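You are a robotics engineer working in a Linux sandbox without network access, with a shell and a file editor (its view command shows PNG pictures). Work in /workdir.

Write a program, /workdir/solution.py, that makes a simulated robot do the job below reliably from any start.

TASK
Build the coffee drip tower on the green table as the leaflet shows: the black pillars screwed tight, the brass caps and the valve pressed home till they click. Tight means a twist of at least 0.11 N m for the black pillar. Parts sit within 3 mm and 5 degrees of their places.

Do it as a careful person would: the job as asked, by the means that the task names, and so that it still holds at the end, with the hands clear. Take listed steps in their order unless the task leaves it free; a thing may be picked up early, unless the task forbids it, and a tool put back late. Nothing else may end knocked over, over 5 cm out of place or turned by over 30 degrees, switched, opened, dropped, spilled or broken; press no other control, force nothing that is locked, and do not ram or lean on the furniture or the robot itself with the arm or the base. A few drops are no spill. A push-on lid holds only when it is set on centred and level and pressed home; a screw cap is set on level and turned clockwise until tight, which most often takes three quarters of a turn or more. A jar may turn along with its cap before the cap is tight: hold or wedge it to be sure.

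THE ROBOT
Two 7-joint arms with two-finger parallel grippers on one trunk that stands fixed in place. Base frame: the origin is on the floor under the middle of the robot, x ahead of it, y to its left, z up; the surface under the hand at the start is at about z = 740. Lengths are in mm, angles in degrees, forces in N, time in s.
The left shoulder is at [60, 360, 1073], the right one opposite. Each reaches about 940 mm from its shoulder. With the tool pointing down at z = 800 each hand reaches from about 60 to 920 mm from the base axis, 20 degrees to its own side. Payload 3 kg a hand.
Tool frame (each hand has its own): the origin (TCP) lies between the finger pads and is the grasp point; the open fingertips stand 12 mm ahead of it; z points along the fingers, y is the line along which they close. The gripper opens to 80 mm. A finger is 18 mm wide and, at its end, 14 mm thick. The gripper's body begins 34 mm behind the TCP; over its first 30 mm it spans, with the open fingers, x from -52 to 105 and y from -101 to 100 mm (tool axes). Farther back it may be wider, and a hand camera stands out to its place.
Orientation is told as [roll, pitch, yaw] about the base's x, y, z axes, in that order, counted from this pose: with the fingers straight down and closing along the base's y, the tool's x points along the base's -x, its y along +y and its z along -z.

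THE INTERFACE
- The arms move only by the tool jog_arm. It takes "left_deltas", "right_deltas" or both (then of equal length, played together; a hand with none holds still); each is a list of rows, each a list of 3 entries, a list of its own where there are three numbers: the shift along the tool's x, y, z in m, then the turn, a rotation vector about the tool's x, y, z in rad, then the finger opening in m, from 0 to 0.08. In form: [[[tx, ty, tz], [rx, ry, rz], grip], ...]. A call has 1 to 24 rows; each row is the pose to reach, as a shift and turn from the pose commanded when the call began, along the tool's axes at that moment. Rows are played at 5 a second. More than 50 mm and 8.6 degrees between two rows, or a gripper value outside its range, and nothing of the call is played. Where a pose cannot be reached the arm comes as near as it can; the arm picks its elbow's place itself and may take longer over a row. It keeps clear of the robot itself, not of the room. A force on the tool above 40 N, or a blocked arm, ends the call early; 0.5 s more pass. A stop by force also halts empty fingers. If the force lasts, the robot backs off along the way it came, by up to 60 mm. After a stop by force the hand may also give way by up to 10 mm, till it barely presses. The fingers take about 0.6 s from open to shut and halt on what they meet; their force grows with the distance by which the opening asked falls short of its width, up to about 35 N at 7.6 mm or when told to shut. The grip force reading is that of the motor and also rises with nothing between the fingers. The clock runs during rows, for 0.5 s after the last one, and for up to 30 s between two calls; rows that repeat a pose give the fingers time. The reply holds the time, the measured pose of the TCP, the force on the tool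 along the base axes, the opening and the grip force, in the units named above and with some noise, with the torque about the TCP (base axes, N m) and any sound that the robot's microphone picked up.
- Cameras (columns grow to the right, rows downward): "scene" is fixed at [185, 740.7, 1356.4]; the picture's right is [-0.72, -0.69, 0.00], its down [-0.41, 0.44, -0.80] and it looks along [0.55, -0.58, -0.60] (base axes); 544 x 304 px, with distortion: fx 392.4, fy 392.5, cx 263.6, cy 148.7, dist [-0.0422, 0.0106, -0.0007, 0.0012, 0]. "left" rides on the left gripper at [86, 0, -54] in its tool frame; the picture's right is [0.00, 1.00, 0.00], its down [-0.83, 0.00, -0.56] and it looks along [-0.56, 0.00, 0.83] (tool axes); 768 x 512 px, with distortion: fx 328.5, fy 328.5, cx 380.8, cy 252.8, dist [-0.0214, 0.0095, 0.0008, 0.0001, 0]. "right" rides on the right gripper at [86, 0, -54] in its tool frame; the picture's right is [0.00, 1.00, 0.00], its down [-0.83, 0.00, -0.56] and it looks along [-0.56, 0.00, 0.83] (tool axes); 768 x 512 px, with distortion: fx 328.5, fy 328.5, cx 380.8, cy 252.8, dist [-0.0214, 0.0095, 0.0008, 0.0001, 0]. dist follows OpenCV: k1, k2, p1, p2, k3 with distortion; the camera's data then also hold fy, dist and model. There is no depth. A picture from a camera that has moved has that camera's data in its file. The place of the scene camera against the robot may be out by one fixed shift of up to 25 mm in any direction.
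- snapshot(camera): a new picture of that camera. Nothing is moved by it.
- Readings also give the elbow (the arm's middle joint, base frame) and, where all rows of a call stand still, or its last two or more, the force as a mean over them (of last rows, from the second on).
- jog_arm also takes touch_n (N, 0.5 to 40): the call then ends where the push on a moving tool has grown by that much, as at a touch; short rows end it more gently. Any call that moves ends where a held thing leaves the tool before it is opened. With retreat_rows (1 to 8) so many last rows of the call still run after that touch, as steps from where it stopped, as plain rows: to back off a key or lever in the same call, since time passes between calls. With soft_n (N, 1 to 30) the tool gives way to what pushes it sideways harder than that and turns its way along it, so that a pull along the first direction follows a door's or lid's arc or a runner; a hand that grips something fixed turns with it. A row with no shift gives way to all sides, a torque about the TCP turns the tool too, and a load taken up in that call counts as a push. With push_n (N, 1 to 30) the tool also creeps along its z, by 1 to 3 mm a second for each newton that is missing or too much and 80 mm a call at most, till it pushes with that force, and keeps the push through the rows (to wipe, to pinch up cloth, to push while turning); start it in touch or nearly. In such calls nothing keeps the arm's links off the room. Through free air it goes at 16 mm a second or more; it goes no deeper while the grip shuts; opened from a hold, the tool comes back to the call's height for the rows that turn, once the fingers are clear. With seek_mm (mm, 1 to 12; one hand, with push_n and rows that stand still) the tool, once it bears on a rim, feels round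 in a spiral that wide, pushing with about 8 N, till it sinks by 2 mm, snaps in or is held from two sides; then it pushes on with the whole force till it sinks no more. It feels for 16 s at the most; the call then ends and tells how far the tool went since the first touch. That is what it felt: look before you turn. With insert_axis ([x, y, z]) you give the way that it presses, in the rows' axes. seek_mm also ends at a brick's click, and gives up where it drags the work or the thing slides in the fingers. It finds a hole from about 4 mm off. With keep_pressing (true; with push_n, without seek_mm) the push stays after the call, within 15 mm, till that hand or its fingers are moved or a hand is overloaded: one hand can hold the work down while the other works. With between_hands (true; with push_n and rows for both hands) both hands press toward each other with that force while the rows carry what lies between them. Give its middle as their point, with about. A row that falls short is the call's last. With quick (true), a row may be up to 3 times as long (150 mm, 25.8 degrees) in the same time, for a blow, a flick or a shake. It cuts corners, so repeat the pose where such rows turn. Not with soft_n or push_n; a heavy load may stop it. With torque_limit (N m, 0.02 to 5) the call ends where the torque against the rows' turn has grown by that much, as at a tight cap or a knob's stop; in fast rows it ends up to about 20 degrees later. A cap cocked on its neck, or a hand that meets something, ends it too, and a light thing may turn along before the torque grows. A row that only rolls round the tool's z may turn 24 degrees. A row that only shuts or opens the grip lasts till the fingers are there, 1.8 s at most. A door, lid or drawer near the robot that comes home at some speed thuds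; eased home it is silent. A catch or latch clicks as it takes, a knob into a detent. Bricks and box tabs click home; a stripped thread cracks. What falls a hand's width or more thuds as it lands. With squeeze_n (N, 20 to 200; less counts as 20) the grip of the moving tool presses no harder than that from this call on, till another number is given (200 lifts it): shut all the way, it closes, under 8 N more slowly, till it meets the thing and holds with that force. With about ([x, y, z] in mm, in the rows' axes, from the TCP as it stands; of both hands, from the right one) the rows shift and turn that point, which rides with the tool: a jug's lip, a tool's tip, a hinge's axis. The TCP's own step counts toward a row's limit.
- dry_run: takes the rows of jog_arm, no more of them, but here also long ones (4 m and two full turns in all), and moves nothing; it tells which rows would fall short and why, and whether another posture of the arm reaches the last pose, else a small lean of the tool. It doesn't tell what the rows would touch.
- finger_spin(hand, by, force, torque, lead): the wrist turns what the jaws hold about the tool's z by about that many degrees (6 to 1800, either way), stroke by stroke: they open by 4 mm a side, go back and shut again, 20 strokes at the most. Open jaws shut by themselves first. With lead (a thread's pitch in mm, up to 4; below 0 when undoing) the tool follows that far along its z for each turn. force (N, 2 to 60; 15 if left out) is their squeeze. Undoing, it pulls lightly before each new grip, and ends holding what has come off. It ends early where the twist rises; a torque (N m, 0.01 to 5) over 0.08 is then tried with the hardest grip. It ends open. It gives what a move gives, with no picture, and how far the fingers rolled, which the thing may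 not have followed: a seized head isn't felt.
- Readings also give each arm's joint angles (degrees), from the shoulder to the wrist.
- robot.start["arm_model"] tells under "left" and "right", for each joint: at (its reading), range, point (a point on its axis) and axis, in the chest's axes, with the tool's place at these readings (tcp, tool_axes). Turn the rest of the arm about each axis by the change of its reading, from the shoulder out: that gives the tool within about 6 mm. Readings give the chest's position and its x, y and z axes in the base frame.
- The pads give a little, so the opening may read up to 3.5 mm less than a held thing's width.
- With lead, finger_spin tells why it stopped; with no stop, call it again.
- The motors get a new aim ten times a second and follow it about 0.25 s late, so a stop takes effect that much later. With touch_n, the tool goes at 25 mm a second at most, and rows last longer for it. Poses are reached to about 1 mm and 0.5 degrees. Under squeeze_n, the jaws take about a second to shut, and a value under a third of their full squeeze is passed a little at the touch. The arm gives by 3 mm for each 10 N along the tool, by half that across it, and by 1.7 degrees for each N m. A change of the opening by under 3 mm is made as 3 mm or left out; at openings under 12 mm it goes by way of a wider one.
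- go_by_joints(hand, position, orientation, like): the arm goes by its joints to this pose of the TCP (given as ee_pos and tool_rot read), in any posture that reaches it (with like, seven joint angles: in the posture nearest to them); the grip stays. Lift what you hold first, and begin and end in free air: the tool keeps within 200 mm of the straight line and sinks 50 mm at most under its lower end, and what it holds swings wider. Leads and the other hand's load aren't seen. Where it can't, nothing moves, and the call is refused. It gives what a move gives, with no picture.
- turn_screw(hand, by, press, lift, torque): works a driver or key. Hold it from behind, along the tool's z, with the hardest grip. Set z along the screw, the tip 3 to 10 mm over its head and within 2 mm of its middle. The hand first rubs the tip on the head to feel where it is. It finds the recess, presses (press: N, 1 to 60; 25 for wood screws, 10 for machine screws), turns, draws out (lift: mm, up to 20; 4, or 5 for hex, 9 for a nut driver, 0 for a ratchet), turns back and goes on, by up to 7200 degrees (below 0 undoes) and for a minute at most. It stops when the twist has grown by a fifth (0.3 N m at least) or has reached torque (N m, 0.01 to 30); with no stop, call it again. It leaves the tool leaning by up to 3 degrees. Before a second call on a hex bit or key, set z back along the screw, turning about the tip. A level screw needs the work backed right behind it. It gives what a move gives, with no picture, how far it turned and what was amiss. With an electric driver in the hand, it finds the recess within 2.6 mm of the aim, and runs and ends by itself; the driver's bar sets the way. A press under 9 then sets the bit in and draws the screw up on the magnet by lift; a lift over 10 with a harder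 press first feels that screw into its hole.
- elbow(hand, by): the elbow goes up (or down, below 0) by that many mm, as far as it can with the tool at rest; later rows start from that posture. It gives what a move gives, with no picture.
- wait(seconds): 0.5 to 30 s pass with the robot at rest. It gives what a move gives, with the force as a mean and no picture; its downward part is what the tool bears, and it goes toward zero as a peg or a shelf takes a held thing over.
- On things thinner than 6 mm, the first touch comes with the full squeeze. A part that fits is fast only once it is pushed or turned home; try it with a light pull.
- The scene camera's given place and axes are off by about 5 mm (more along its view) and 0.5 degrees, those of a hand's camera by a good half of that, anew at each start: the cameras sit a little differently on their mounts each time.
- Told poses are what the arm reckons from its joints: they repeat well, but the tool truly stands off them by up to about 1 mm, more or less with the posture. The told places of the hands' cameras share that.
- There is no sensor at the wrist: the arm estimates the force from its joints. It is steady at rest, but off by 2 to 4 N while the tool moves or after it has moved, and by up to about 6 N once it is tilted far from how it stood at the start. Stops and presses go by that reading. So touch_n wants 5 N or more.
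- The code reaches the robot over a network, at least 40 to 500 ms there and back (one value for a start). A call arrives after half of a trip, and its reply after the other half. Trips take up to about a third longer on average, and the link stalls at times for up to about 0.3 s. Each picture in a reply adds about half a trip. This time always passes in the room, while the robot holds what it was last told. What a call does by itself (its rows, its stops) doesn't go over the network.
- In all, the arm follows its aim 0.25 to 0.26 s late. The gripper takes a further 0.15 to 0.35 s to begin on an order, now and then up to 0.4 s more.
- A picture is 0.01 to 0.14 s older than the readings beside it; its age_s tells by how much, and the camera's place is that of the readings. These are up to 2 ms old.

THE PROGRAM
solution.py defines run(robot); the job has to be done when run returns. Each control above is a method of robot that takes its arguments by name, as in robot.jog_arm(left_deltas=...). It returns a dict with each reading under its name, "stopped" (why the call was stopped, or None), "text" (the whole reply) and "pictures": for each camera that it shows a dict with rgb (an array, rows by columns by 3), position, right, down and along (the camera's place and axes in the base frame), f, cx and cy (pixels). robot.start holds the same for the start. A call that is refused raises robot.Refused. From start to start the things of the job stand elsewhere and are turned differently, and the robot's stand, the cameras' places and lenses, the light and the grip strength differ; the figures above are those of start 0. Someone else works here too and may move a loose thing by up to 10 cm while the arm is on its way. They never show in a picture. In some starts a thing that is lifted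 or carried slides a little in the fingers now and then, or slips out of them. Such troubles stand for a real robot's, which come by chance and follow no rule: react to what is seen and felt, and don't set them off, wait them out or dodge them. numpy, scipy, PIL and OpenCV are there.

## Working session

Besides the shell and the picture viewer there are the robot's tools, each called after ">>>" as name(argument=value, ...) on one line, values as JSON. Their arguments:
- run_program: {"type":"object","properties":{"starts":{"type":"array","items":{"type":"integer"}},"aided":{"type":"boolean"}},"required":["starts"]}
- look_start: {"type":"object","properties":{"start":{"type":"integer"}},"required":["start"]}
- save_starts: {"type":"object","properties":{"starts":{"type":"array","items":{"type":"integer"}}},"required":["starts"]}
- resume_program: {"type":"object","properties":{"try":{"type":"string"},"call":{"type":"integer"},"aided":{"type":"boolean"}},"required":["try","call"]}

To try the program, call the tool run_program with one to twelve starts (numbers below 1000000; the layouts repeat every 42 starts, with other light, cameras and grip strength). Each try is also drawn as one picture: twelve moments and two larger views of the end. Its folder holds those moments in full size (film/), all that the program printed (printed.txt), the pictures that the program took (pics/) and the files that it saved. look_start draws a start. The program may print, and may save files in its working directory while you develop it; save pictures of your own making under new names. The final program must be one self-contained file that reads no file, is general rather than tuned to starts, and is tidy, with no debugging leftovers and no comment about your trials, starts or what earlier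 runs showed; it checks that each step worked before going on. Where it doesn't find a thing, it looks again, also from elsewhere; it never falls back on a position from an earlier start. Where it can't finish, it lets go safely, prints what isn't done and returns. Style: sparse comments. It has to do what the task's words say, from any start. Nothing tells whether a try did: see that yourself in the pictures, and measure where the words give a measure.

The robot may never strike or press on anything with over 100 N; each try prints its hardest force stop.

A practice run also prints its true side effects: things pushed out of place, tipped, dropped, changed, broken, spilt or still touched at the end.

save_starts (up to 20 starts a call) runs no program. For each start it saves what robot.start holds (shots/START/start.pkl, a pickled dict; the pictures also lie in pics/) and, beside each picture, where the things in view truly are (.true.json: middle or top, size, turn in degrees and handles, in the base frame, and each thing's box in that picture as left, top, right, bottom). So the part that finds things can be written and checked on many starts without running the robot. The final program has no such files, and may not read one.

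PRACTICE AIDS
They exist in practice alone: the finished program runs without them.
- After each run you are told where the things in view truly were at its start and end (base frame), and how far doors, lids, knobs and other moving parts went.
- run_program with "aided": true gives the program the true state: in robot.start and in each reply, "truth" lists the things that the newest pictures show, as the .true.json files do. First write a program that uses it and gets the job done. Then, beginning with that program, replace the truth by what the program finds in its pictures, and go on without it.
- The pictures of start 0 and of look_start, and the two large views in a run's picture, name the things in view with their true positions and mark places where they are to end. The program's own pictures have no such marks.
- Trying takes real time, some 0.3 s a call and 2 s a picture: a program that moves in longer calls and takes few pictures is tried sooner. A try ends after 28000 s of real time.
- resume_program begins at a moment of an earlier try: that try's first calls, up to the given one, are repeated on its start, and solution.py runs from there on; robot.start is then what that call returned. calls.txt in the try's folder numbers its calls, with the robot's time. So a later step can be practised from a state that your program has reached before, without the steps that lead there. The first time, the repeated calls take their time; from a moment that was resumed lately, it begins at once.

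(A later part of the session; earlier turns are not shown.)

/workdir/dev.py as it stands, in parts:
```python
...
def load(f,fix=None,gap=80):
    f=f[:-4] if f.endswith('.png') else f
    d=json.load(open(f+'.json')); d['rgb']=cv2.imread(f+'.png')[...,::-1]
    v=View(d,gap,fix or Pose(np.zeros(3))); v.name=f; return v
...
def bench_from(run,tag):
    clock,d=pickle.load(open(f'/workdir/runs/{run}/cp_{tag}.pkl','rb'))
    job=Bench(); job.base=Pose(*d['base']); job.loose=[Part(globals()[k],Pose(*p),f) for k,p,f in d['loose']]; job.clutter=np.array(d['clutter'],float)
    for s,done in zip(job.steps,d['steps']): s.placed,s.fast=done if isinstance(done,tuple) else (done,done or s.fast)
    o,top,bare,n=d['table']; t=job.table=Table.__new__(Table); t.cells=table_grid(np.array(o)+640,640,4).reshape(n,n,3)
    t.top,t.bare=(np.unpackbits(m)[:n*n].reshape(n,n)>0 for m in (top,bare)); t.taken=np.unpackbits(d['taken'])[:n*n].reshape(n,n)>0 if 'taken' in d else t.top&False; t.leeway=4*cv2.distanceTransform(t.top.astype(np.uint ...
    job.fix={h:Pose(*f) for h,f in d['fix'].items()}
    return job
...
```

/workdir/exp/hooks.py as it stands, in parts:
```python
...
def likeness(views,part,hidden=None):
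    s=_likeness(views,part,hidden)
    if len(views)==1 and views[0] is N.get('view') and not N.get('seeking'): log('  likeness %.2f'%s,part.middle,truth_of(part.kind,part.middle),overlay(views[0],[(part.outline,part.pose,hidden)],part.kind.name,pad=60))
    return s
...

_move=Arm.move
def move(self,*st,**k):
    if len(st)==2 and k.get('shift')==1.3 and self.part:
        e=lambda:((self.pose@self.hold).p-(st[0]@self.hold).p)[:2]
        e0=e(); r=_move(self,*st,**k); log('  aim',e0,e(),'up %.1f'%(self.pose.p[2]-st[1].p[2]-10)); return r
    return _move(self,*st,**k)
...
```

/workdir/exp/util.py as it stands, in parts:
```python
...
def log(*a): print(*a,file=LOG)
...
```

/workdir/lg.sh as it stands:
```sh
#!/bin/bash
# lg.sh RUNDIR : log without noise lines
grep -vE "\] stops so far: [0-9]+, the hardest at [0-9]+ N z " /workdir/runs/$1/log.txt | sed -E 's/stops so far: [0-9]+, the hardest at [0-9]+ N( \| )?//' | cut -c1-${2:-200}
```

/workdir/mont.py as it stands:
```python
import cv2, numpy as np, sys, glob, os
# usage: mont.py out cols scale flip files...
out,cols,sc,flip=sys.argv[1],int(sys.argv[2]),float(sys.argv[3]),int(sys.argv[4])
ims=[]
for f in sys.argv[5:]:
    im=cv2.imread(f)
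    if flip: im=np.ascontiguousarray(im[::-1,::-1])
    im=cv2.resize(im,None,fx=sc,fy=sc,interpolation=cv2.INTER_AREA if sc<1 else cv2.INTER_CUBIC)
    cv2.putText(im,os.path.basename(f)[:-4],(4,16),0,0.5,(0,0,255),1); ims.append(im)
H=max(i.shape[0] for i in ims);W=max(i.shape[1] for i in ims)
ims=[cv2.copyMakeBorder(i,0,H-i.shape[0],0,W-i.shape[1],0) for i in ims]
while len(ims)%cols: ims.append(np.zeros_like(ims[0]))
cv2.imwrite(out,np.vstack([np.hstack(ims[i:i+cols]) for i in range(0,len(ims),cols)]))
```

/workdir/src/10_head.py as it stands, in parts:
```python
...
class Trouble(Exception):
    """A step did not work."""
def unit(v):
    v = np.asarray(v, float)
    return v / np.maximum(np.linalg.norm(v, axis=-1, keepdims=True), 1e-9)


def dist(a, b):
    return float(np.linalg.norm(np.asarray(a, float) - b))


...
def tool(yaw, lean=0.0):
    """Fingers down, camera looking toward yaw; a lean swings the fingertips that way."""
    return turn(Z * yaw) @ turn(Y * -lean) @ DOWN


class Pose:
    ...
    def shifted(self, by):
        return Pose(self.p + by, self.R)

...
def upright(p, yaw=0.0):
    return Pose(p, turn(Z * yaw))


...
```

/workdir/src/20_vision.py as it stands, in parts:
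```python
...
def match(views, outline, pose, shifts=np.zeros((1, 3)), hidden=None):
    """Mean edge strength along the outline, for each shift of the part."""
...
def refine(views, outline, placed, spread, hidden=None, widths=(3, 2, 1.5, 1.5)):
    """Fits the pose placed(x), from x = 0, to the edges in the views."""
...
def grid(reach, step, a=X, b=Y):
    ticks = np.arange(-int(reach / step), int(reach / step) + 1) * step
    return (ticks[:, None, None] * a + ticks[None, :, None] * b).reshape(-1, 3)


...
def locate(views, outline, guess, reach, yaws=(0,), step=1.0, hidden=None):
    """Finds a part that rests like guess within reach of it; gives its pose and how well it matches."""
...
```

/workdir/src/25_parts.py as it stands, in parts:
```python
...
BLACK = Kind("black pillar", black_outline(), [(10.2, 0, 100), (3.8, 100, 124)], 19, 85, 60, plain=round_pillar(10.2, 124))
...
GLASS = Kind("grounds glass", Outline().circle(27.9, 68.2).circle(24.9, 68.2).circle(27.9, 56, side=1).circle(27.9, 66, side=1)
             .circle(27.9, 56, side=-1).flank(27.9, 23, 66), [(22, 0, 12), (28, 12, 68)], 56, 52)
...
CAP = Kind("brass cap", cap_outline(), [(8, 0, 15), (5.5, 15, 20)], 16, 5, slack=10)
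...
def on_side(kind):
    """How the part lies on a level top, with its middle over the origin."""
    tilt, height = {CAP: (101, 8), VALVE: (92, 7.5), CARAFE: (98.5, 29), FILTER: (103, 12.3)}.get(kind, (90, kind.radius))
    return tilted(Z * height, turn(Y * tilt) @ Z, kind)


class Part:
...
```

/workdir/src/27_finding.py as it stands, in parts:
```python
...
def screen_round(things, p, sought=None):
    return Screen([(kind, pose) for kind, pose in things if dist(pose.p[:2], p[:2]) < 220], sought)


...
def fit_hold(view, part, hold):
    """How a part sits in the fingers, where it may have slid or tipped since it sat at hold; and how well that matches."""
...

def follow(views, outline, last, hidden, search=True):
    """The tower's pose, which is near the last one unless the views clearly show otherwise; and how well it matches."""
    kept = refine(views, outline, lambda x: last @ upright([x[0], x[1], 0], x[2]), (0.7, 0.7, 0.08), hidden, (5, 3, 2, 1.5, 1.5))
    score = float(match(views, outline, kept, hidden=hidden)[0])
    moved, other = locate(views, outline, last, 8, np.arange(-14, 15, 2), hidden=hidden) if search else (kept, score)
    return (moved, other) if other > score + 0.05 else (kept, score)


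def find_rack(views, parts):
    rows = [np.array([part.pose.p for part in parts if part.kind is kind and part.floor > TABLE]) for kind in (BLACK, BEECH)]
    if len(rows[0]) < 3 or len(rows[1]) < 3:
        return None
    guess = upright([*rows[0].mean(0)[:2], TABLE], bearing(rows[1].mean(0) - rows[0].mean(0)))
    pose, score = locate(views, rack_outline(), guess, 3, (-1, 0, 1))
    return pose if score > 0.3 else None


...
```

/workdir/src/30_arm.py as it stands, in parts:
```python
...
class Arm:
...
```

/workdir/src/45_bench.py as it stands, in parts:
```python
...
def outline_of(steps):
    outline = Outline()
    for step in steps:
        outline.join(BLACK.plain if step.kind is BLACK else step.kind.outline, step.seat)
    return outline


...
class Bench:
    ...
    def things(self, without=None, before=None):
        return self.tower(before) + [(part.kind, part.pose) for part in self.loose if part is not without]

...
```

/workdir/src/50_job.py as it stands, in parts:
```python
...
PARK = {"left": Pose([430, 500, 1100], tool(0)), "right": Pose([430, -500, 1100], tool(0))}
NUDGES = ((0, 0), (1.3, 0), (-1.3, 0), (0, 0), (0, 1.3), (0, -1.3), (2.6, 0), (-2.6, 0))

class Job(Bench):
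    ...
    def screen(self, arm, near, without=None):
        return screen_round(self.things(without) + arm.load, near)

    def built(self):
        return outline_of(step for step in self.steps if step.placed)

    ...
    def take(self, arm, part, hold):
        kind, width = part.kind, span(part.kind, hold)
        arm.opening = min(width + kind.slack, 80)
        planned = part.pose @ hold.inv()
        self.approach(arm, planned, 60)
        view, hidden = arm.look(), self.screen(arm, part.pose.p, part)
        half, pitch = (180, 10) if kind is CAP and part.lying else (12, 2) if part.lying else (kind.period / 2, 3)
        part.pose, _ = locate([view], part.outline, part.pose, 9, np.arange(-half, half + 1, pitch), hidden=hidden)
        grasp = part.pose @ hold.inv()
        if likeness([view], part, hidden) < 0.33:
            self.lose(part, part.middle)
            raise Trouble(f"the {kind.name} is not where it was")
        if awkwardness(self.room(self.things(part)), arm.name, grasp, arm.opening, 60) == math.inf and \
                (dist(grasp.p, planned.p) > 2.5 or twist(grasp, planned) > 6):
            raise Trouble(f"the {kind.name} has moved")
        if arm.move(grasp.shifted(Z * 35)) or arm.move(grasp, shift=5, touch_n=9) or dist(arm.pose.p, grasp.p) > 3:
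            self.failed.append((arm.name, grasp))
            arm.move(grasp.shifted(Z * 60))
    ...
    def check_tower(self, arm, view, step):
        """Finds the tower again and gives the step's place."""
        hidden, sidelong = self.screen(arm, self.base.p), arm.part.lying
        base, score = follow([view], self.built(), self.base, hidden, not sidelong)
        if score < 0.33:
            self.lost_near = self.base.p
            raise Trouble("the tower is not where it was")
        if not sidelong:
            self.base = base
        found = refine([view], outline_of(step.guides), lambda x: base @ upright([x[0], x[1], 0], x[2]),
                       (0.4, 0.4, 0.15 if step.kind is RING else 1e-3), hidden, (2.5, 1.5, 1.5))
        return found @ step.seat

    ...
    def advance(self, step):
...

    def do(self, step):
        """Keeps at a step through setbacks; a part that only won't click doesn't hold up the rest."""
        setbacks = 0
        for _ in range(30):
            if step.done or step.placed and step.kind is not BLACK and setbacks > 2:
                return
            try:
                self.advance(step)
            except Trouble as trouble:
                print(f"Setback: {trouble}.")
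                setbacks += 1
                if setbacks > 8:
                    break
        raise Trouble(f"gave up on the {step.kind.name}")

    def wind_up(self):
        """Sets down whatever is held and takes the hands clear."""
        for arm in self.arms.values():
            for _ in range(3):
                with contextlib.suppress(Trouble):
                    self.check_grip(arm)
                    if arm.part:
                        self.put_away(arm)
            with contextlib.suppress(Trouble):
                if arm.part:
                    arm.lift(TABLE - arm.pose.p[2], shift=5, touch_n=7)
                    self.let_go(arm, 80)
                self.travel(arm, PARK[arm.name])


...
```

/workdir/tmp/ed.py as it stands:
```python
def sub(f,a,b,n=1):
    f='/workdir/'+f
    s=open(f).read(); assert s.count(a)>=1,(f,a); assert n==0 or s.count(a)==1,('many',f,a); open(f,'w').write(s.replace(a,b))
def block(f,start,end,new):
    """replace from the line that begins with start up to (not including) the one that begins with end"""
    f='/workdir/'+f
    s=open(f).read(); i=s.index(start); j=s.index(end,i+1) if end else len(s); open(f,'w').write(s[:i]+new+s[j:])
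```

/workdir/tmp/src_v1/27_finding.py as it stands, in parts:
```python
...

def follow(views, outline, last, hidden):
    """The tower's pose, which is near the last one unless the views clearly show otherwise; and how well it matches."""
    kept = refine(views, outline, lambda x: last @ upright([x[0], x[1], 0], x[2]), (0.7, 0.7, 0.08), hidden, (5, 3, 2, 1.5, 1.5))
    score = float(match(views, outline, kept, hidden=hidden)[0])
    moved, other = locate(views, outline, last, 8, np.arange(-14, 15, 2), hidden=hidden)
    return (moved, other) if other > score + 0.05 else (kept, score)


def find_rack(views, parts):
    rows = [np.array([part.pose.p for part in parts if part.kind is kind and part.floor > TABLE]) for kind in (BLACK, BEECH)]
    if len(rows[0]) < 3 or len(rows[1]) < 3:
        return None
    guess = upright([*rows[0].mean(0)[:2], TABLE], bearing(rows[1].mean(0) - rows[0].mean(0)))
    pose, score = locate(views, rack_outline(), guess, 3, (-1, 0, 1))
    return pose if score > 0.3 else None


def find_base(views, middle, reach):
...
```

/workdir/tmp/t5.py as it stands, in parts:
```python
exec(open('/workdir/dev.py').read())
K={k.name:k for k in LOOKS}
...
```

View /workdir/tmp/m.png

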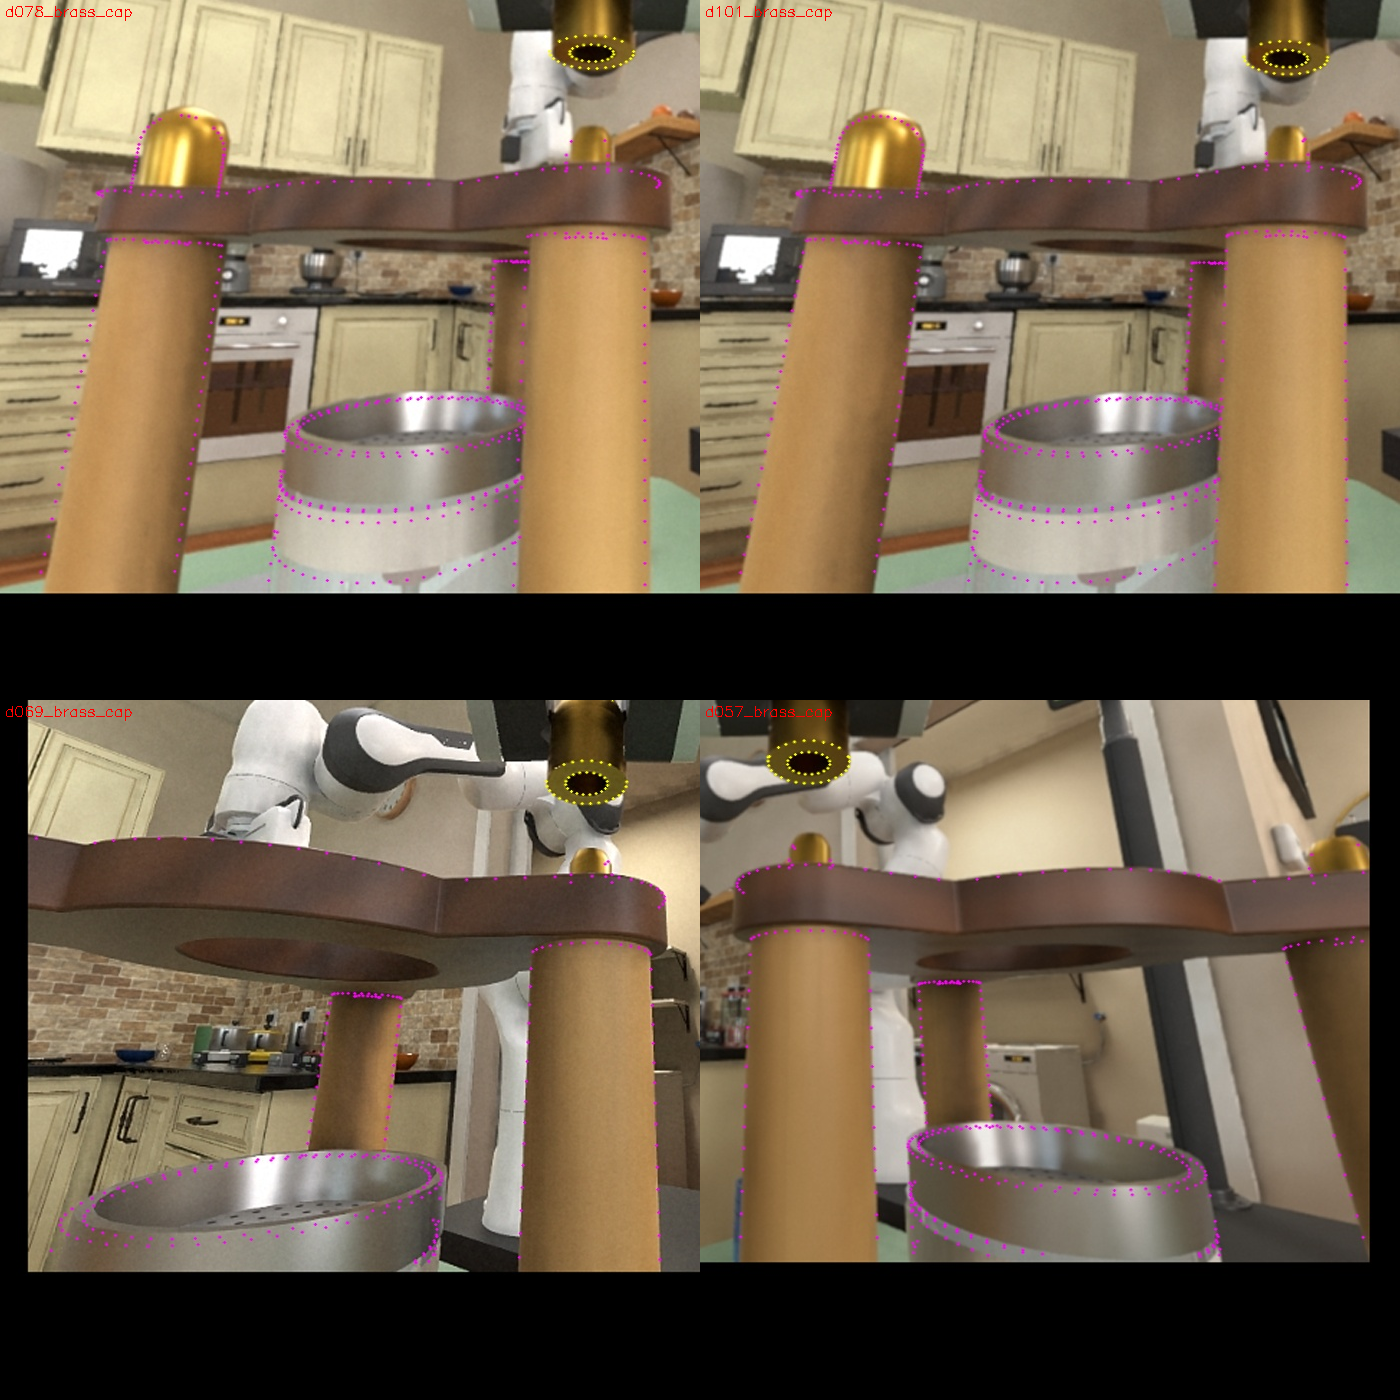

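```bash
cd /workdir; cat > bias.py <<'EOF'
import sys,re,glob,numpy as np,collections
F=lambda s:np.array([float(x) for x in re.findall(r'-?\d+\.?\d*',s)])
R=collections.defaultdict(list)
for d in sorted(sum((glob.glob(f'/workdir/runs/{r}_start*') for r in sys.argv[1:]),[])):
    cur=None
    for l in open(d+'/log.txt'):
        if l.startswith('PLAN'):
            w=l.split(); cur=dict(k=w[2] if w[2]!='pillar' else w[1],hand=w[3],H=[],T=[]) if ' put ' in l else None
            if cur: cur['yaw']=float(re.search(r'put (\S+)/',l)[1])
        elif cur is None: continue
        elif m:=re.match(r'  hold .* gap \S+ (\[.*?\]) tilt \S+ T(\[.*?\])',l): cur['H'].append(F(m[1])-F(m[2]))
        elif m:=re.match(r'  tower (\[.*?\]) (\S+) guides (\[.*?\]) (\S+)',l): cur['T'].append((F(m[1])+F(m[3]),float(m[2])+float(m[4])))
        elif (m:=re.match(r'  seat .* T(\[.*?\])',l)) and cur['H'] and cur['T']:
            t=F(m[1])[:2]; b,yaw=cur['T'][0]
            c=[b] if cur['k'] not in('black','beech','cap') else [b+58*np.array([np.cos(a),np.sin(a)]) for a in np.radians(yaw+np.array([0,120,240]))]
            e=min((p-t for p in c),key=np.linalg.norm); h=cur['H'][0]; a=np.radians(cur['yaw']); M=np.array([[np.cos(a),np.sin(a)],[-np.sin(a),np.cos(a)]])
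            if np.abs(h[:2]).max()<5: R[cur['k']].append([*(M@h[:2]),h[2],*(M@e),*(M@(e-h[:2])),len(cur['T'])])
            cur=None
np.set_printoptions(precision=2,suppress=True,linewidth=150)
print('hold err(ahead,left,z) seat err(ahead,left) landing err(ahead,left) tries')
for k,v in R.items(): v=np.array(v); print(k,len(v),v.mean(0),v.std(0)[:7])
for k in ('beech','tank','glass'): print(k,[tuple(np.round(r[5:],1).tolist()) for r in R[k] if r[7]>1])
EOF
python3 bias.py 024 029 030; for s in 0 1 6; do ./lg.sh 030_start$s 150 | grep -B6 -A5 FASTEN | grep -E "jog|FASTEN|inserted|aim"; done
```

```text
hold err(ahead,left,z) seat err(ahead,left) landing err(ahead,left) tries
black 51 [ 0.17 -0.05 -0.4   0.04 -0.07 -0.12 -0.02  1.06] [0.92 0.55 0.54 2.41 2.2  2.52 2.15]
left 13 [ 0.05 -0.01  0.11  0.12  0.04  0.07  0.06  1.  ] [0.74 0.48 0.36 0.7  0.67 0.59 0.48]
glass 16 [ 0.06 -0.07  0.09 -0.02 -0.06 -0.08  0.    1.44] [0.39 0.63 0.38 0.67 0.63 0.75 0.68]
filter 16 [ 0.82  0.02 -0.86  0.55 -0.02 -0.27 -0.04  1.06] [1.08 0.65 0.74 0.78 0.66 0.92 0.63]
spreader 16 [ 0.02  0.03  0.4  -0.36  0.11 -0.38  0.08  1.  ] [0.95 0.45 0.59 0.91 0.66 0.59 0.6 ]
beech 46 [-0.19  0.2   0.01 -0.03  0.07  0.16 -0.13  1.22] [0.96 0.64 0.8  0.76 0.53 1.01 0.54]
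right 3 [-0.37  0.59 -0.23 -0.66 -0.49 -0.3  -1.09  1.  ] [0.62 0.52 0.24 0.4  0.57 0.57 0.1 ]
cap 34 [-0.09 -0.07  0.12  0.11 -0.02  0.2   0.04  1.29] [0.7  0.56 0.47 1.31 0.58 1.18 0.47]
tank 15 [ 0.3  -0.2  -0.01  0.01 -0.09 -0.29  0.11  1.4 ] [0.55 0.76 0.23 0.7  0.65 0.68 0.73]
cover 15 [-0.05 -0.11  0.29 -0.1  -0.03 -0.05  0.08  1.  ] [0.6  0.73 0.41 0.61 0.66 0.53 0.54]
beech [(-2.4, 0.7, 2.0), (0.2, 0.9, 3.0), (1.2, -0.1, 3.0), (3.4, -1.2, 3.0), (1.6, 0.4, 3.0), (-0.3, -0.4, 2.0)]
tank [(-0.5, 1.2, 4.0), (-0.6, -0.0, 4.0)]
glass [(1.4, -1.7, 5.0), (-1.0, -0.8, 4.0)]
    [jog_arm left 928s] touch z 1000.0 F [1.7 0.  3.1] gap 14.6
  aim [-0.4 -1. ] [ 0.5 -0.1] up 1.4
  inserted: short 1.4
    [jog_arm left 932s] touch z 996.6 F [ 2.  -0.6  6. ] gap 14.4
FASTEN brass cap
    [jog_arm left 946s] touch z 1017.1 F [1.2 0.1 0.9] gap 0.0
    [jog_arm left 949s] heard: snap | touch z 1015.8 F [ 1.6 -1.4  2.5] gap 0.0
    [jog_arm right 1284s] touch z 1000.9 F [ 2.3 -0.7 -1.9] gap 14.8
  aim [ 0.  -0.3] [0.3 0.5] up 2.3
  inserted: short 2.3
    [jog_arm right 1288s] touch z 995.9 F [ 4.2  0.1 -0.5] gap 14.8
FASTEN brass cap
    [jog_arm left 1309s] touch z 1017.2 F [-0.1  2.9  0.4] gap 0.0
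    [jog_arm left 1313s] heard: snap | touch z 1016.0 F [-0.5  2.   1.4] gap 0.0
    [jog_arm left 916s] touch z 1000.9 F [ 3.7 -3.2 -1.8] gap 14.8
  aim [0.4 0.6] [-0.4 -0.6] up 3.1
  inserted: short 3.1
    [jog_arm left 919s] touch z 995.8 F [ 4.2 -4.2 -0.4] gap 14.8
FASTEN brass cap
    [jog_arm left 932s] touch z 1017.9 F [ 2.3  0.5 -0.2] gap 0.0
    [jog_arm left 935s] heard: snap | touch z 1016.7 F [ 2.4 -0.1  0.7] gap 0.0
```

```bash
cd /workdir; ./lg.sh 030_start7 170 | awk '/PLAN grounds/{f=1} /PLAN drip spreader/{if(f)exit} f' | grep -v aim; python3 mont.py tmp/m.png 4 1 0 runs/030_start7/d02[345]*.jpg runs/030_start3/d02[56]*.jpg runs/030_start2/d025*.jpg runs/030_start7/d03[45]*.jpg
```

```text
PLAN grounds glass right cost 2.0 pick [351.9   7.1 774.1] 45/-10 put 50/-10 1.6s
  likeness 0.28 [351.5   7.7 774.1] T[352.0, 7.0, 774.0] tilt 0 d023
!! TROUBLE the grounds glass is not where it was
SEEK [351.5   7.7 774.1]
  refresh 3 base [-0.6  1.4] -0.0 forgot []
  stock 3 True [('grounds glass', [351.0, 7.0, 774.0], 0, 0.56, 'T[352.0, 7.0, 774.0] tilt 0')]
PLAN grounds glass right cost 2.0 pick [351.1   7.4 774.1] 45/-10 put 50/-10 1.6s
  likeness 0.43 [351.5   7.4 774.1] T[352.0, 7.0, 774.0] tilt 0 d024
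  took: moved [0.4 0.1 0. ] gap 54.1 hold [-0.1  0.  -0.5] [0. 0. 0.]
  hold [-0.2  0.2 -0.3] [0.2 0.3 0. ] score 0.54 gap 54.1 [573.    8.5 943.1] tilt 0.3 T[574.0, 8.0, 943.0] tilt 0 d025
  tower [574.1   7.6] -10.2 guides [-0.1 -0.4] -0.0 score 0.72 0.69 d026
    [jog_arm right 652s] touch z 934.3 F [1.1 0.6 0.3] gap 54.1
  hold [-0.   0.   0.1] [ 0. -0. -0.] score 0.55 gap 54.1 [572.8   7.7 941.9] tilt 0.2 T[573.0, 8.0, 941.0] tilt 0 d027
  tower [574.2   7.2] -10.2 guides [-0.2 -0.2] -0.0 score 0.73 0.70 d028
    [jog_arm right 660s] touch z 933.6 F [ 1.3  0.3 -2.4] gap 54.1
  hold [-0.1 -0.   0.1] [ 0.1 -0.1  0. ] score 0.55 gap 54.1 [574.2   7.2 942.1] tilt 0.2 T[574.0, 7.0, 942.0] tilt 0 d029
  tower [574.2   7.2] -10.3 guides [-0.2 -0.2] -0.0 score 0.73 0.70 d030
    [jog_arm right 668s] touch z 934.2 F [1.6 0.7 1. ] gap 54.1
  hold [0.1 0.  0.1] [-0.   0.3 -0. ] score 0.56 gap 54.1 [572.7   5.7 941.9] tilt 0.6 T[573.0, 6.0, 941.0] tilt 1 d031
  tower [574.3   7.6] -10.3 guides [-0.2 -0.2] -0.0 score 0.72 0.67 d032
    [jog_arm right 678s] touch z 920.2 F [0.6 0.  0.5] gap 54.1
  inserted: short 0.8
  seat 0.65 [0.  0.2] base [574.4   7.8] -10.3 T[575.0, 8.0, 889.0] tilt 0 d033
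== checkpoint 07 clock 680.9 wall 756
PLAN stem filter right cost 9.2 pick [ 864.2 -159.8  766. ] 15/20 stage [400.  307.8 740. ] 30/20 1.3s
  likeness 0.75 [ 864.3 -159.2  766. ] T[864.0, -159.0, 766.0] tilt 0 d034
!! TROUBLE the fingers missed the stem filter
SEEK [ 864.3 -159.2  766. ]
  refresh 3 base [0. 0.] 0.0 forgot []
  stock 3 True [('stem filter', [885.0, -222.0, 766.0], 0, 0.72, 'T[885.0, -221.0, 766.0] tilt 0')]
PLAN stem filter right cost 9.5 pick [ 884.5 -221.7  766. ] 15/20 stage [400.  307.8 740. ] 30/20 1.2s
  likeness 0.74 [ 884.9 -221.4  766. ] T[885.0, -221.0, 766.0] tilt 0 d035
  took: moved [0.4 0.3 0. ] gap 11.2 hold [ 0.4  0.  -0.4] [0. 0. 0.]
  hold [-2.8  0.1  1.1] [-0.3  1.5 -0. ] score 0.72 gap 11.2 [401.3 309.4 815.6] tilt 1.5 T[400.0, 308.0, 817.0] tilt 0 d036
    [jog_arm right 730s] touch z 797.2 F [ 1.8 -0.9 -0.5] gap 11.2
== checkpoint 08 clock 733.4 wall 798
PLAN stem filter right cost 5.0 pick [400.  307.8 766. ] 60/-0 put 35/-0 0.2s
  likeness 0.73 [397.3 306.6 766. ] T[398.0, 306.0, 766.0] tilt 0 d037
  took: moved [-2.7 -1.2  0. ] gap 11.2 hold [ 0.2  0.  -0.3] [0. 0. 0.]
  hold [-1.2  0.2 -0.5] [-0.3  0.   0. ] score 0.68 gap 11.2 [574.5   9.5 987.9] tilt 0.1 T[574.0, 9.0, 988.0] tilt 0 d038
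  tower [574.2   7.5] -10.3 guides [-0.   0.1] -0.0 score 0.70 0.64 d039
    [jog_arm right 756s] touch z 916.5 F [ 1.9  0.3 -0.5] gap 11.2
  inserted: short 0.3
  seat 0.65 [-0.8 -0.1] base [573.9   7.1] -10.4 T[573.0, 7.0, 886.0] tilt 0 d040
== checkpoint 09 clock 758.9 wall 823
```

View /workdir/tmp/m.png

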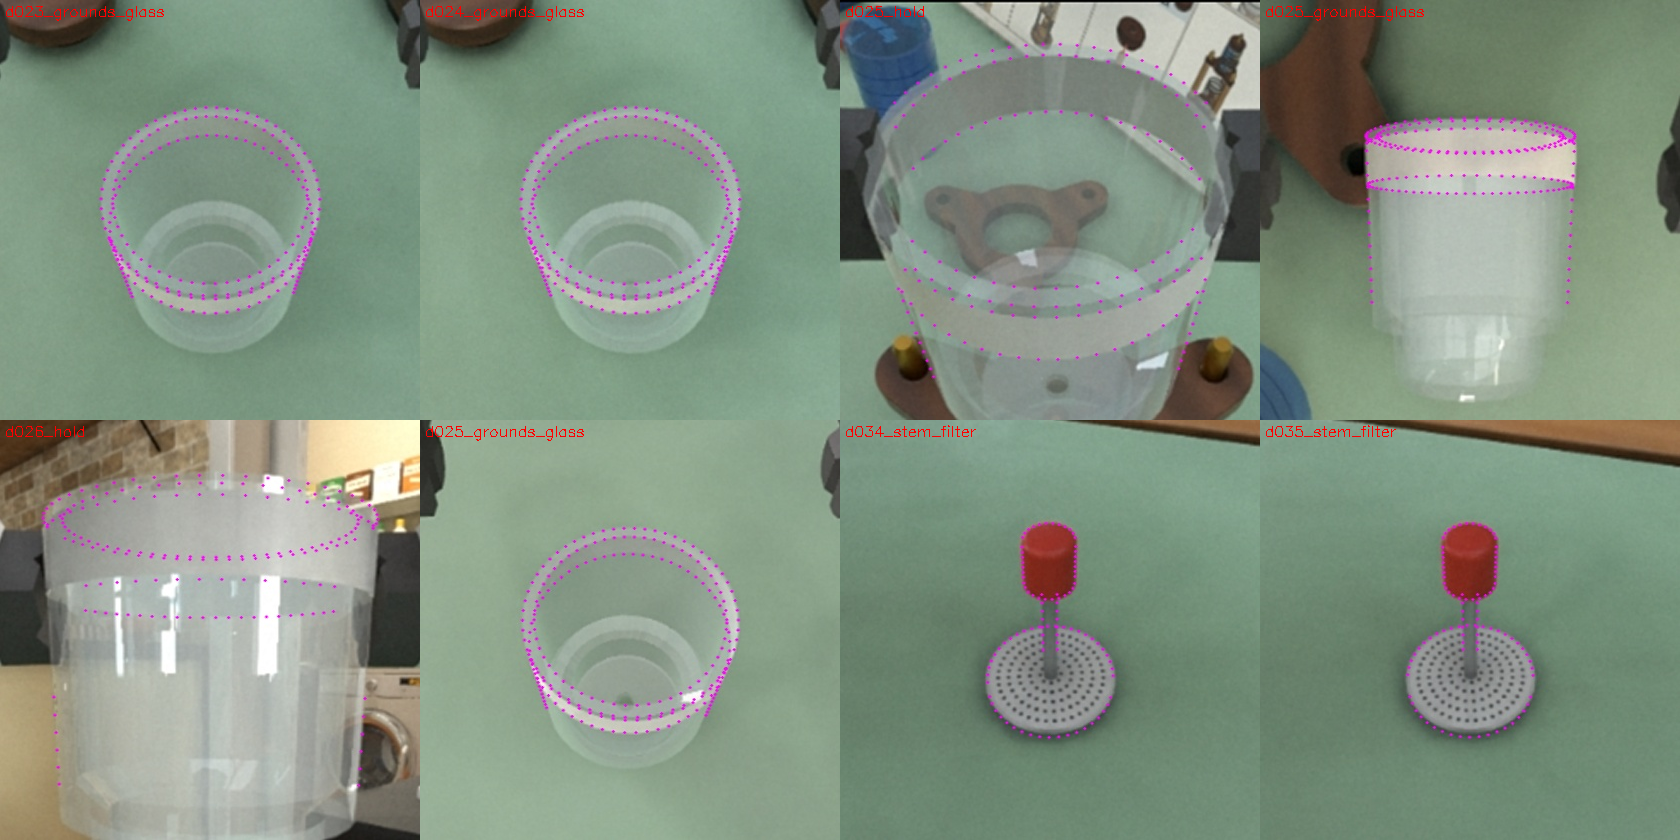

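```bash
cd /workdir; ./lg.sh 030_start5 175 | grep -E "^PLAN|thud|TROUBLE|left the tool|stock 3" | grep -vE "(black|walnut|carafe).* put " | cut -c1-150 | head -40;  ./lg.sh 030_start5 175 | awk '/PLAN drip tank/{f=1} /PLAN drip valve/{exit} f' | cut -c1-170
```

```text
PLAN tank cover left cost 7.8 pick [817.1 166.  748.6] -15/10 stage [ 460.  -189.9  740. ] -15/10 5.4s
PLAN stem filter left cost 10.8 pick [833.5  40.5 766. ] -15/20 stage [400.  -69.9 740. ] -135/20 1.3s
PLAN black pillar left cost 4.4 pick [652.  -78.2 813.6] -52/-0 stage [520.   50.1 740. ] -30/-0 3.6s
PLAN black pillar right cost 5.0 pick [ 660.1 -132.7  813.6] 66/-0 stage [400.  110.1 740. ] 30/-0 2.7s
PLAN brass cap right cost 46.6 pick [ 694.3 -133.   759. ] 158/-49 stage [405.  221.5 749.9] 180/-49 1.4s
PLAN grounds glass left cost 1.5 pick [710.7 489.2 774.1] 15/-0 put -12/-0 1.4s
PLAN stem filter left cost 5.2 pick [400.  -69.9 766. ] -45/-0 put -27/-0 0.2s
    [jog_arm left 768s] heard: thud | stopped in row 8 (left hand): the held thing left the tool; the commanded pose is now the measured one z 949.4 F
!! TROUBLE the stem filter slipped out
  stock 3 True [('stem filter', [403.0, -111.0, 752.0], 103, 0.5, 'T[401.0, -110.0, 752.0] tilt 103')]
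PLAN stem filter left cost 16.8 pick [ 403.3 -111.2  752.3] -127/-42 stage [400.  -9. 748.] -165/35 0.8s
PLAN stem filter left cost 5.6 pick [400.  -9. 766.] -45/-0 put -27/-0 0.2s
PLAN beech pillar right cost 3.5 pick [721.3 -67.6 811.1] 75/-0 stage [460.   79.1 740. ] 45/-0 5.1s
PLAN beech pillar right cost 3.8 pick [ 729.3 -122.   811.1] 75/-0 stage [400.  139.1 740. ] 90/-0 4.6s
PLAN beech pillar right cost 3.3 pick [ 737.8 -176.5  811.1] 0/-0 stage [520.   19.1 740. ] 0/-0 5.3s
PLAN drip spreader right cost 12.4 pick [883.1 -90.5 748.2] 30/28 put 63/28 1.9s
PLAN beech pillar left cost 1.6 pick [520.   19.1 799.1] 0/-0 put -27/-0 2.2s
PLAN beech pillar left cost 1.8 pick [460.   79.1 799.1] 0/-0 put -27/-0 1.8s
PLAN beech pillar right cost 1.5 pick [400.  139.1 799.1] 60/-0 put 33/-0 1.0s
PLAN brass cap right cost 11.6 pick [400.  230.1 748. ] 120/-34 put 93/67 0.3s
PLAN brass cap right cost 14.8 pick [524.3 -59.8 748. ] 75/-10 stage [420.  230.1 749.9] 0/-10 6.4s
PLAN brass cap left cost 10.7 pick [430.  230.1 748. ] 0/-34 put -117/67 0.3s
!! TROUBLE the tower is not where it was
  stock 3 True []
PLAN brass cap left cost 10.7 pick [550.  350.1 748. ] 0/-34 put -117/67 0.3s
    [jog_arm left 1225s] heard: thud | stopped in row 13 (left hand): the held thing left the tool; the commanded pose is now the measured one z 969.7
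!! TROUBLE the brass cap slipped out
  stock 3 True [('brass cap', [801.0, 253.0, 748.0], 101, 0.68, 'T[799.0, 253.0, 748.0] tilt 100')]
PLAN brass cap left cost 17.1 pick [800.7 252.9 748. ] 19/-10 stage [425.  -18.2 749.9] -120/-10 4.6s
PLAN brass cap left cost 11.7 pick [430.   -9.6 748. ] 60/-34 put -117/67 0.4s
!! TROUBLE the tower is not where it was
  stock 3 True []
PLAN brass cap left cost 10.7 pick [550.  350.4 748. ] 0/-34 put -117/67 0.3s
!! TROUBLE the tower is not where it was
  stock 3 True []
PLAN brass cap left cost 10.7 pick [550.6 350.7 748. ] -0/-34 put -117/67 0.2s
!! TROUBLE the tower is not where it was
  stock 3 True []
PLAN brass cap left cost 10.7 pick [550.7 351.1 748. ] -0/-34 put -117/67 0.2s
!! TROUBLE the tower is not where it was
PLAN drip tank left cost 1.5 pick [814.1 428.6 779. ] 0/-0 put -12/-0 0.8s
  likeness 0.64 [814.6 427.4 779. ] T[815.0, 429.0, 779.0] tilt 0 d109
  took: moved [ 0.5 -1.3  0. ] gap 55.4 hold [ 0.4  0.  -0.4] [0. 0. 0.]
    [jog_arm left 1702s] stopped in row 4 (left hand): the held thing left the tool; the commanded pose is now the measured one z 936.3 F [-2.   2.  -2.6] gap 0.0
  travel failed the drip tank slipped out [782.5 352.6 936.3] [ 676.1  109.9 1091.6] [ 0.2 -0.   9.6] [-141.6, -54.0, 124.6, 79.4, 45.0, 69.9, -23.8] model [619.  72.   0
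!! TROUBLE the drip tank slipped out
SEEK [782.5 352.6 936.3]
  refresh 3 base [0. 0.] 0.0 forgot []
  stock 3 True [('drip tank', [853.0, 451.0, 768.0], 90, 0.45, 'T[852.0, 453.0, 768.0] tilt 90')]
PLAN drip tank left cost 17.2 pick [852.8 451.2 768. ] 15/10 stage [650.5 346.2 768. ] 60/10 1.7s
  likeness 0.44 [854.7 451.6 768. ] T[852.0, 453.0, 768.0] tilt 90 d110
  took: moved [1.9 0.4 0. ] gap 54.2 hold [-0.2 -0.  -0.2] [0. 0. 0.]
    [jog_arm left 1734s] touch z 772.3 F [-1.5  0.7 -0.9] gap 53.8
== checkpoint 29 clock 1737.5 wall 1807
PLAN drip tank left cost 10.6 pick [670. 380. 768.] -120/28 stage [430. -10. 740.] -75/-62 2.9s
  likeness 0.62 [670.5 379.4 768. ] T[671.0, 380.0, 768.0] tilt 90 d111
  took: moved [ 0.8 -0.8  0. ] gap 54.2 hold [-0.4 -0.  -0.3] [0. 0. 0.]
  hold [ 0.5 -0.6  1.3] [ 0.  -1.5 -0. ] score 0.75 gap 54.2 [430.1 -10.1 830.9] tilt 1.6 T[431.0, -9.0, 831.0] tilt 0 d112
    [jog_arm left 1766s] touch z 805.7 F [-2.6  0.4 -1.8] gap 54.2
== checkpoint 30 clock 1769.1 wall 1838
PLAN drip tank left cost 1.7 pick [430. -10. 779.] -45/-0 put -12/-0 1.1s
  likeness 0.48 [431.2 -10.4 779. ] T[432.0, -9.0, 779.0] tilt 0 d113
  took: moved [ 1.2 -0.4  0. ] gap 54.0 hold [-0.   0.   0.3] [0. 0. 0.]
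  hold [ 0.2 -0.6  7.9] [-0.1  0.   0. ] score 0.63 gap 53.8 [ 676.4  110.  1048.5] tilt 0.2 T[676.0, 112.0, 1049.0] tilt 0 d114
  tower [675.8 109.9] -12.4 guides [-0.9 -0.1] 0.0 score 0.67 0.73 d115
    [jog_arm left 1792s] touch z 1046.0 F [-1.4  0.5  0.8] gap 53.8
  aim [-0.7  0.1] [0.5 0.1] up -1.1
  inserted: short -1.1
  seat 0.68 [-0.8 -0.5] base [675.6 109.8] -12.4 T[676.0, 111.0, 1004.0] tilt 0 d116
== checkpoint 31 clock 1795.9 wall 1873
```

```bash
cd /workdir; cat > tmp/p1.py <<'EOF'
exec(open('/workdir/tmp/ed.py').read())
block('src/27_finding.py','def follow(','def find_rack','''def follow(views, outline, last, hidden):
    """The tower's pose, which is near the last one unless the views clearly show otherwise; and how well it matches."""
    kept = refine(views, outline, lambda x: last @ upright([x[0], x[1], 0], x[2]), (0.7, 0.7, 0.08), hidden, (5, 3, 2, 1.5, 1.5))
    score = float(match(views, outline, kept, hidden=hidden)[0])
    moved, other = locate(views, outline, last, 8, np.arange(-14, 15, 2), hidden=hidden)
    return (moved, other) if other > score + 0.05 else (kept, score)


def sight_sidelong(view, outline, last, hidden):
    """The same for a view from the side, in which the arm's small errors also show in the height."""
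    shifts = grid(4.5, 0.5, view.cam.R[:, 0], Z)
    start = last.shifted(shifts[match([view], outline, last, shifts, hidden).argmax()])
    pose = refine([view], outline, start.shifted, (0.7, 0.7, 0.7), hidden)
    return pose, float(match([view], outline, pose, hidden=hidden)[0])


''')
sub('src/50_job.py','''        hidden, sidelong = self.screen(arm, self.base.p), arm.part.lying
        base, score = follow([view], self.built(), self.base, hidden, not sidelong)
''','''        hidden, sidelong = self.screen(arm, self.base.p), view.cam.R[2, 2] > -0.3
        base, score = sight_sidelong(view, self.built(), self.base, hidden) if sidelong else follow([view], self.built(), self.base, hidden)
''')
sub('src/50_job.py','''step.entry + 5)), shift=5, touch_n=8) or \\
                arm.move(goal.shifted(Z * (step.entry + 3)), goal.shifted(Z * -10)''','''step.entry + 4)), shift=5, touch_n=8) or \\
                arm.move(goal.shifted(Z * -10)''')
sub('src/50_job.py','NUDGES = ((0, 0), (1.3, 0), (-1.3, 0), (0, 0), (0, 1.3), (0, -1.3), (2.6, 0), (-2.6, 0))',
 '''REST = {"left": Pose([320, 230, 1120], tool(0)), "right": Pose([320, -230, 1120], tool(0))}
NUDGES = ((0, 0), (-1.2, 0), (1.2, 0), (0, 0), (0, 1.1), (0, -1.1), (-2.4, 0), (2.4, 0), (-1.2, 1.1), (1.2, -1.1), (-1.2, -1.1), (1.2, 1.1))''')
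sub('src/50_job.py','''        part.pose, _ = locate([view], part.outline''','''        part.pose, score = locate([view], part.outline''')
sub('src/50_job.py','''        if likeness([view], part, hidden) < 0.33:''','''        if likeness([view], part, hidden) < 0.33 and (kind is not GLASS or score < 0.4):''')
block('src/50_job.py','    def do(self, step):','    def wind_up','''    def do(self, step):
        """Keeps at a step through setbacks; a part that only won't click doesn't hold up the rest."""
        setbacks = []
        for _ in range(30):
            if step.done or step.placed and step.kind is not BLACK and sum(setbacks) > 2:
                return
            try:
                self.advance(step)
            except Trouble as trouble:
                print(f"Setback: {trouble}.")
                setbacks.append(step.placed)
                if len(setbacks) > 10:
                    break
        raise Trouble(f"gave up on the {step.kind.name}")

''')
s=open('/workdir/exp/hooks.py').read(); open('/workdir/exp/hooks.py','w').write(s[:s.index('\n_move=Arm.move')])
open('/workdir/dev.py','a').write('''
def pic_at(run,clock,fix,gap):
    d=f'/workdir/runs/{run}'; ts=[float(l.split()[1]) for l in open(d+'/calls.txt') if 'snapshot' in l]
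    fs=sorted(f for f in glob.glob(d+'/pics/*.png') if '000_' not in f); assert len(ts)==len(fs),(len(ts),len(fs))
    return load(fs[int(np.argmin(abs(np.array(ts)-clock)))],fix,gap)
def bench_at(run,clock):
    tags=[(pickle.load(open(f,'rb'))[0],f[-6:-4]) for f in glob.glob(f'/workdir/runs/{run}/cp_*.pkl')]
    return bench_from(run,max(t for t in tags if t[0]<=clock)[1])
''')
EOF
python3 tmp/p1.py; grep -n "PARK" src/50_job.py
cat > tmp/t8.py <<'EOF'
exec(open('/workdir/dev.py').read())
R=[]
for d in sorted(sum((glob.glob(f'runs/{r}_start*') for r in ('029','030')),[])):
    run=d[5:]; seen=set()
    for f in sorted(glob.glob(d+'/d*_hold.pkl')):
        name,hp,hR,fp,fR,gap,clock,hand,truth=pickle.load(open(f,'rb'))
        if name!='brass cap': continue
        v=pic_at(run,clock,Pose(fp,fR),gap)
        if v.cam.R[2,2]<-0.3: continue
        B=bench_at(run,clock); step=[s for s in B.steps if not s.placed][0]
        if step.kind is not CAP or step.seat.p[0]*7+step.seat.p[1] in seen: continue
        seen.add(step.seat.p[0]*7+step.seat.p[1])
        hold,_=fit_hold(v,Part(CAP,on_side(CAP)),Pose(hp,hR)); hid=screen_round(B.things()+[(CAP,v.tool@hold)],B.base.p); built=outline_of(s for s in B.steps if s.placed)
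        base,sc=sight_sidelong(v,built,B.base,hid)
        found=refine([v],outline_of(step.guides),lambda x:base@upright([x[0],x[1],0],x[2]),(0.4,0.4,1e-3),hid,(2.5,1.5,1.5))
        P=(v.tool@hold)(Z*10); T=lambda w,p:min((np.array(t['centre']) for t in truth if w in t['name']),key=lambda c:dist(c,p),default=p*0)
        seat=(found@step.seat).p; M=np.array([unit(v.cam.R[:,2]*[1,1,0]),v.cam.R[:,0],Z]); tp=T('beech',seat); tc=T('cap',P)
        e=M@(seat-[*tp[:2],983]); h=M@(P-tc); e0=M@((base@step.seat).p-[*tp[:2],983]); ep=M@((B.base@step.seat).p-[*tp[:2],983])
        print(run,hand,'%.2f'%sc,'shift',M@(base.p-B.base.p),'seat err',e,'hold err',h)
        if abs(e).max()<6 and abs(h).max()<6: R.append([*(e-h),*(e0-h),*(ep-h)])
R=np.array(R); print(len(R),R.mean(0),R.std(0))
EOF
python3 tmp/t8.py | tail -38
```

```text
3:PARK = {"left": Pose([430, 500, 1100], tool(0)), "right": Pose([430, -500, 1100], tool(0))}
23:            if other is not arm and goal is not PARK[arm.name] and dist(other.pose.p, PARK[other.name].p) > 30:
24:                self.travel(other, PARK[other.name])
383:                self.travel(arm, PARK[arm.name])Traceback (most recent call last):
  File "/workdir/tmp/t8.py", line 8, in <module>
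    v=pic_at(run,clock,Pose(fp,fR),gap)
  File "<string>", line 55, in pic_at
TypeError: unsupported operand type(s) for -: 'float' and 'NoneType'
```

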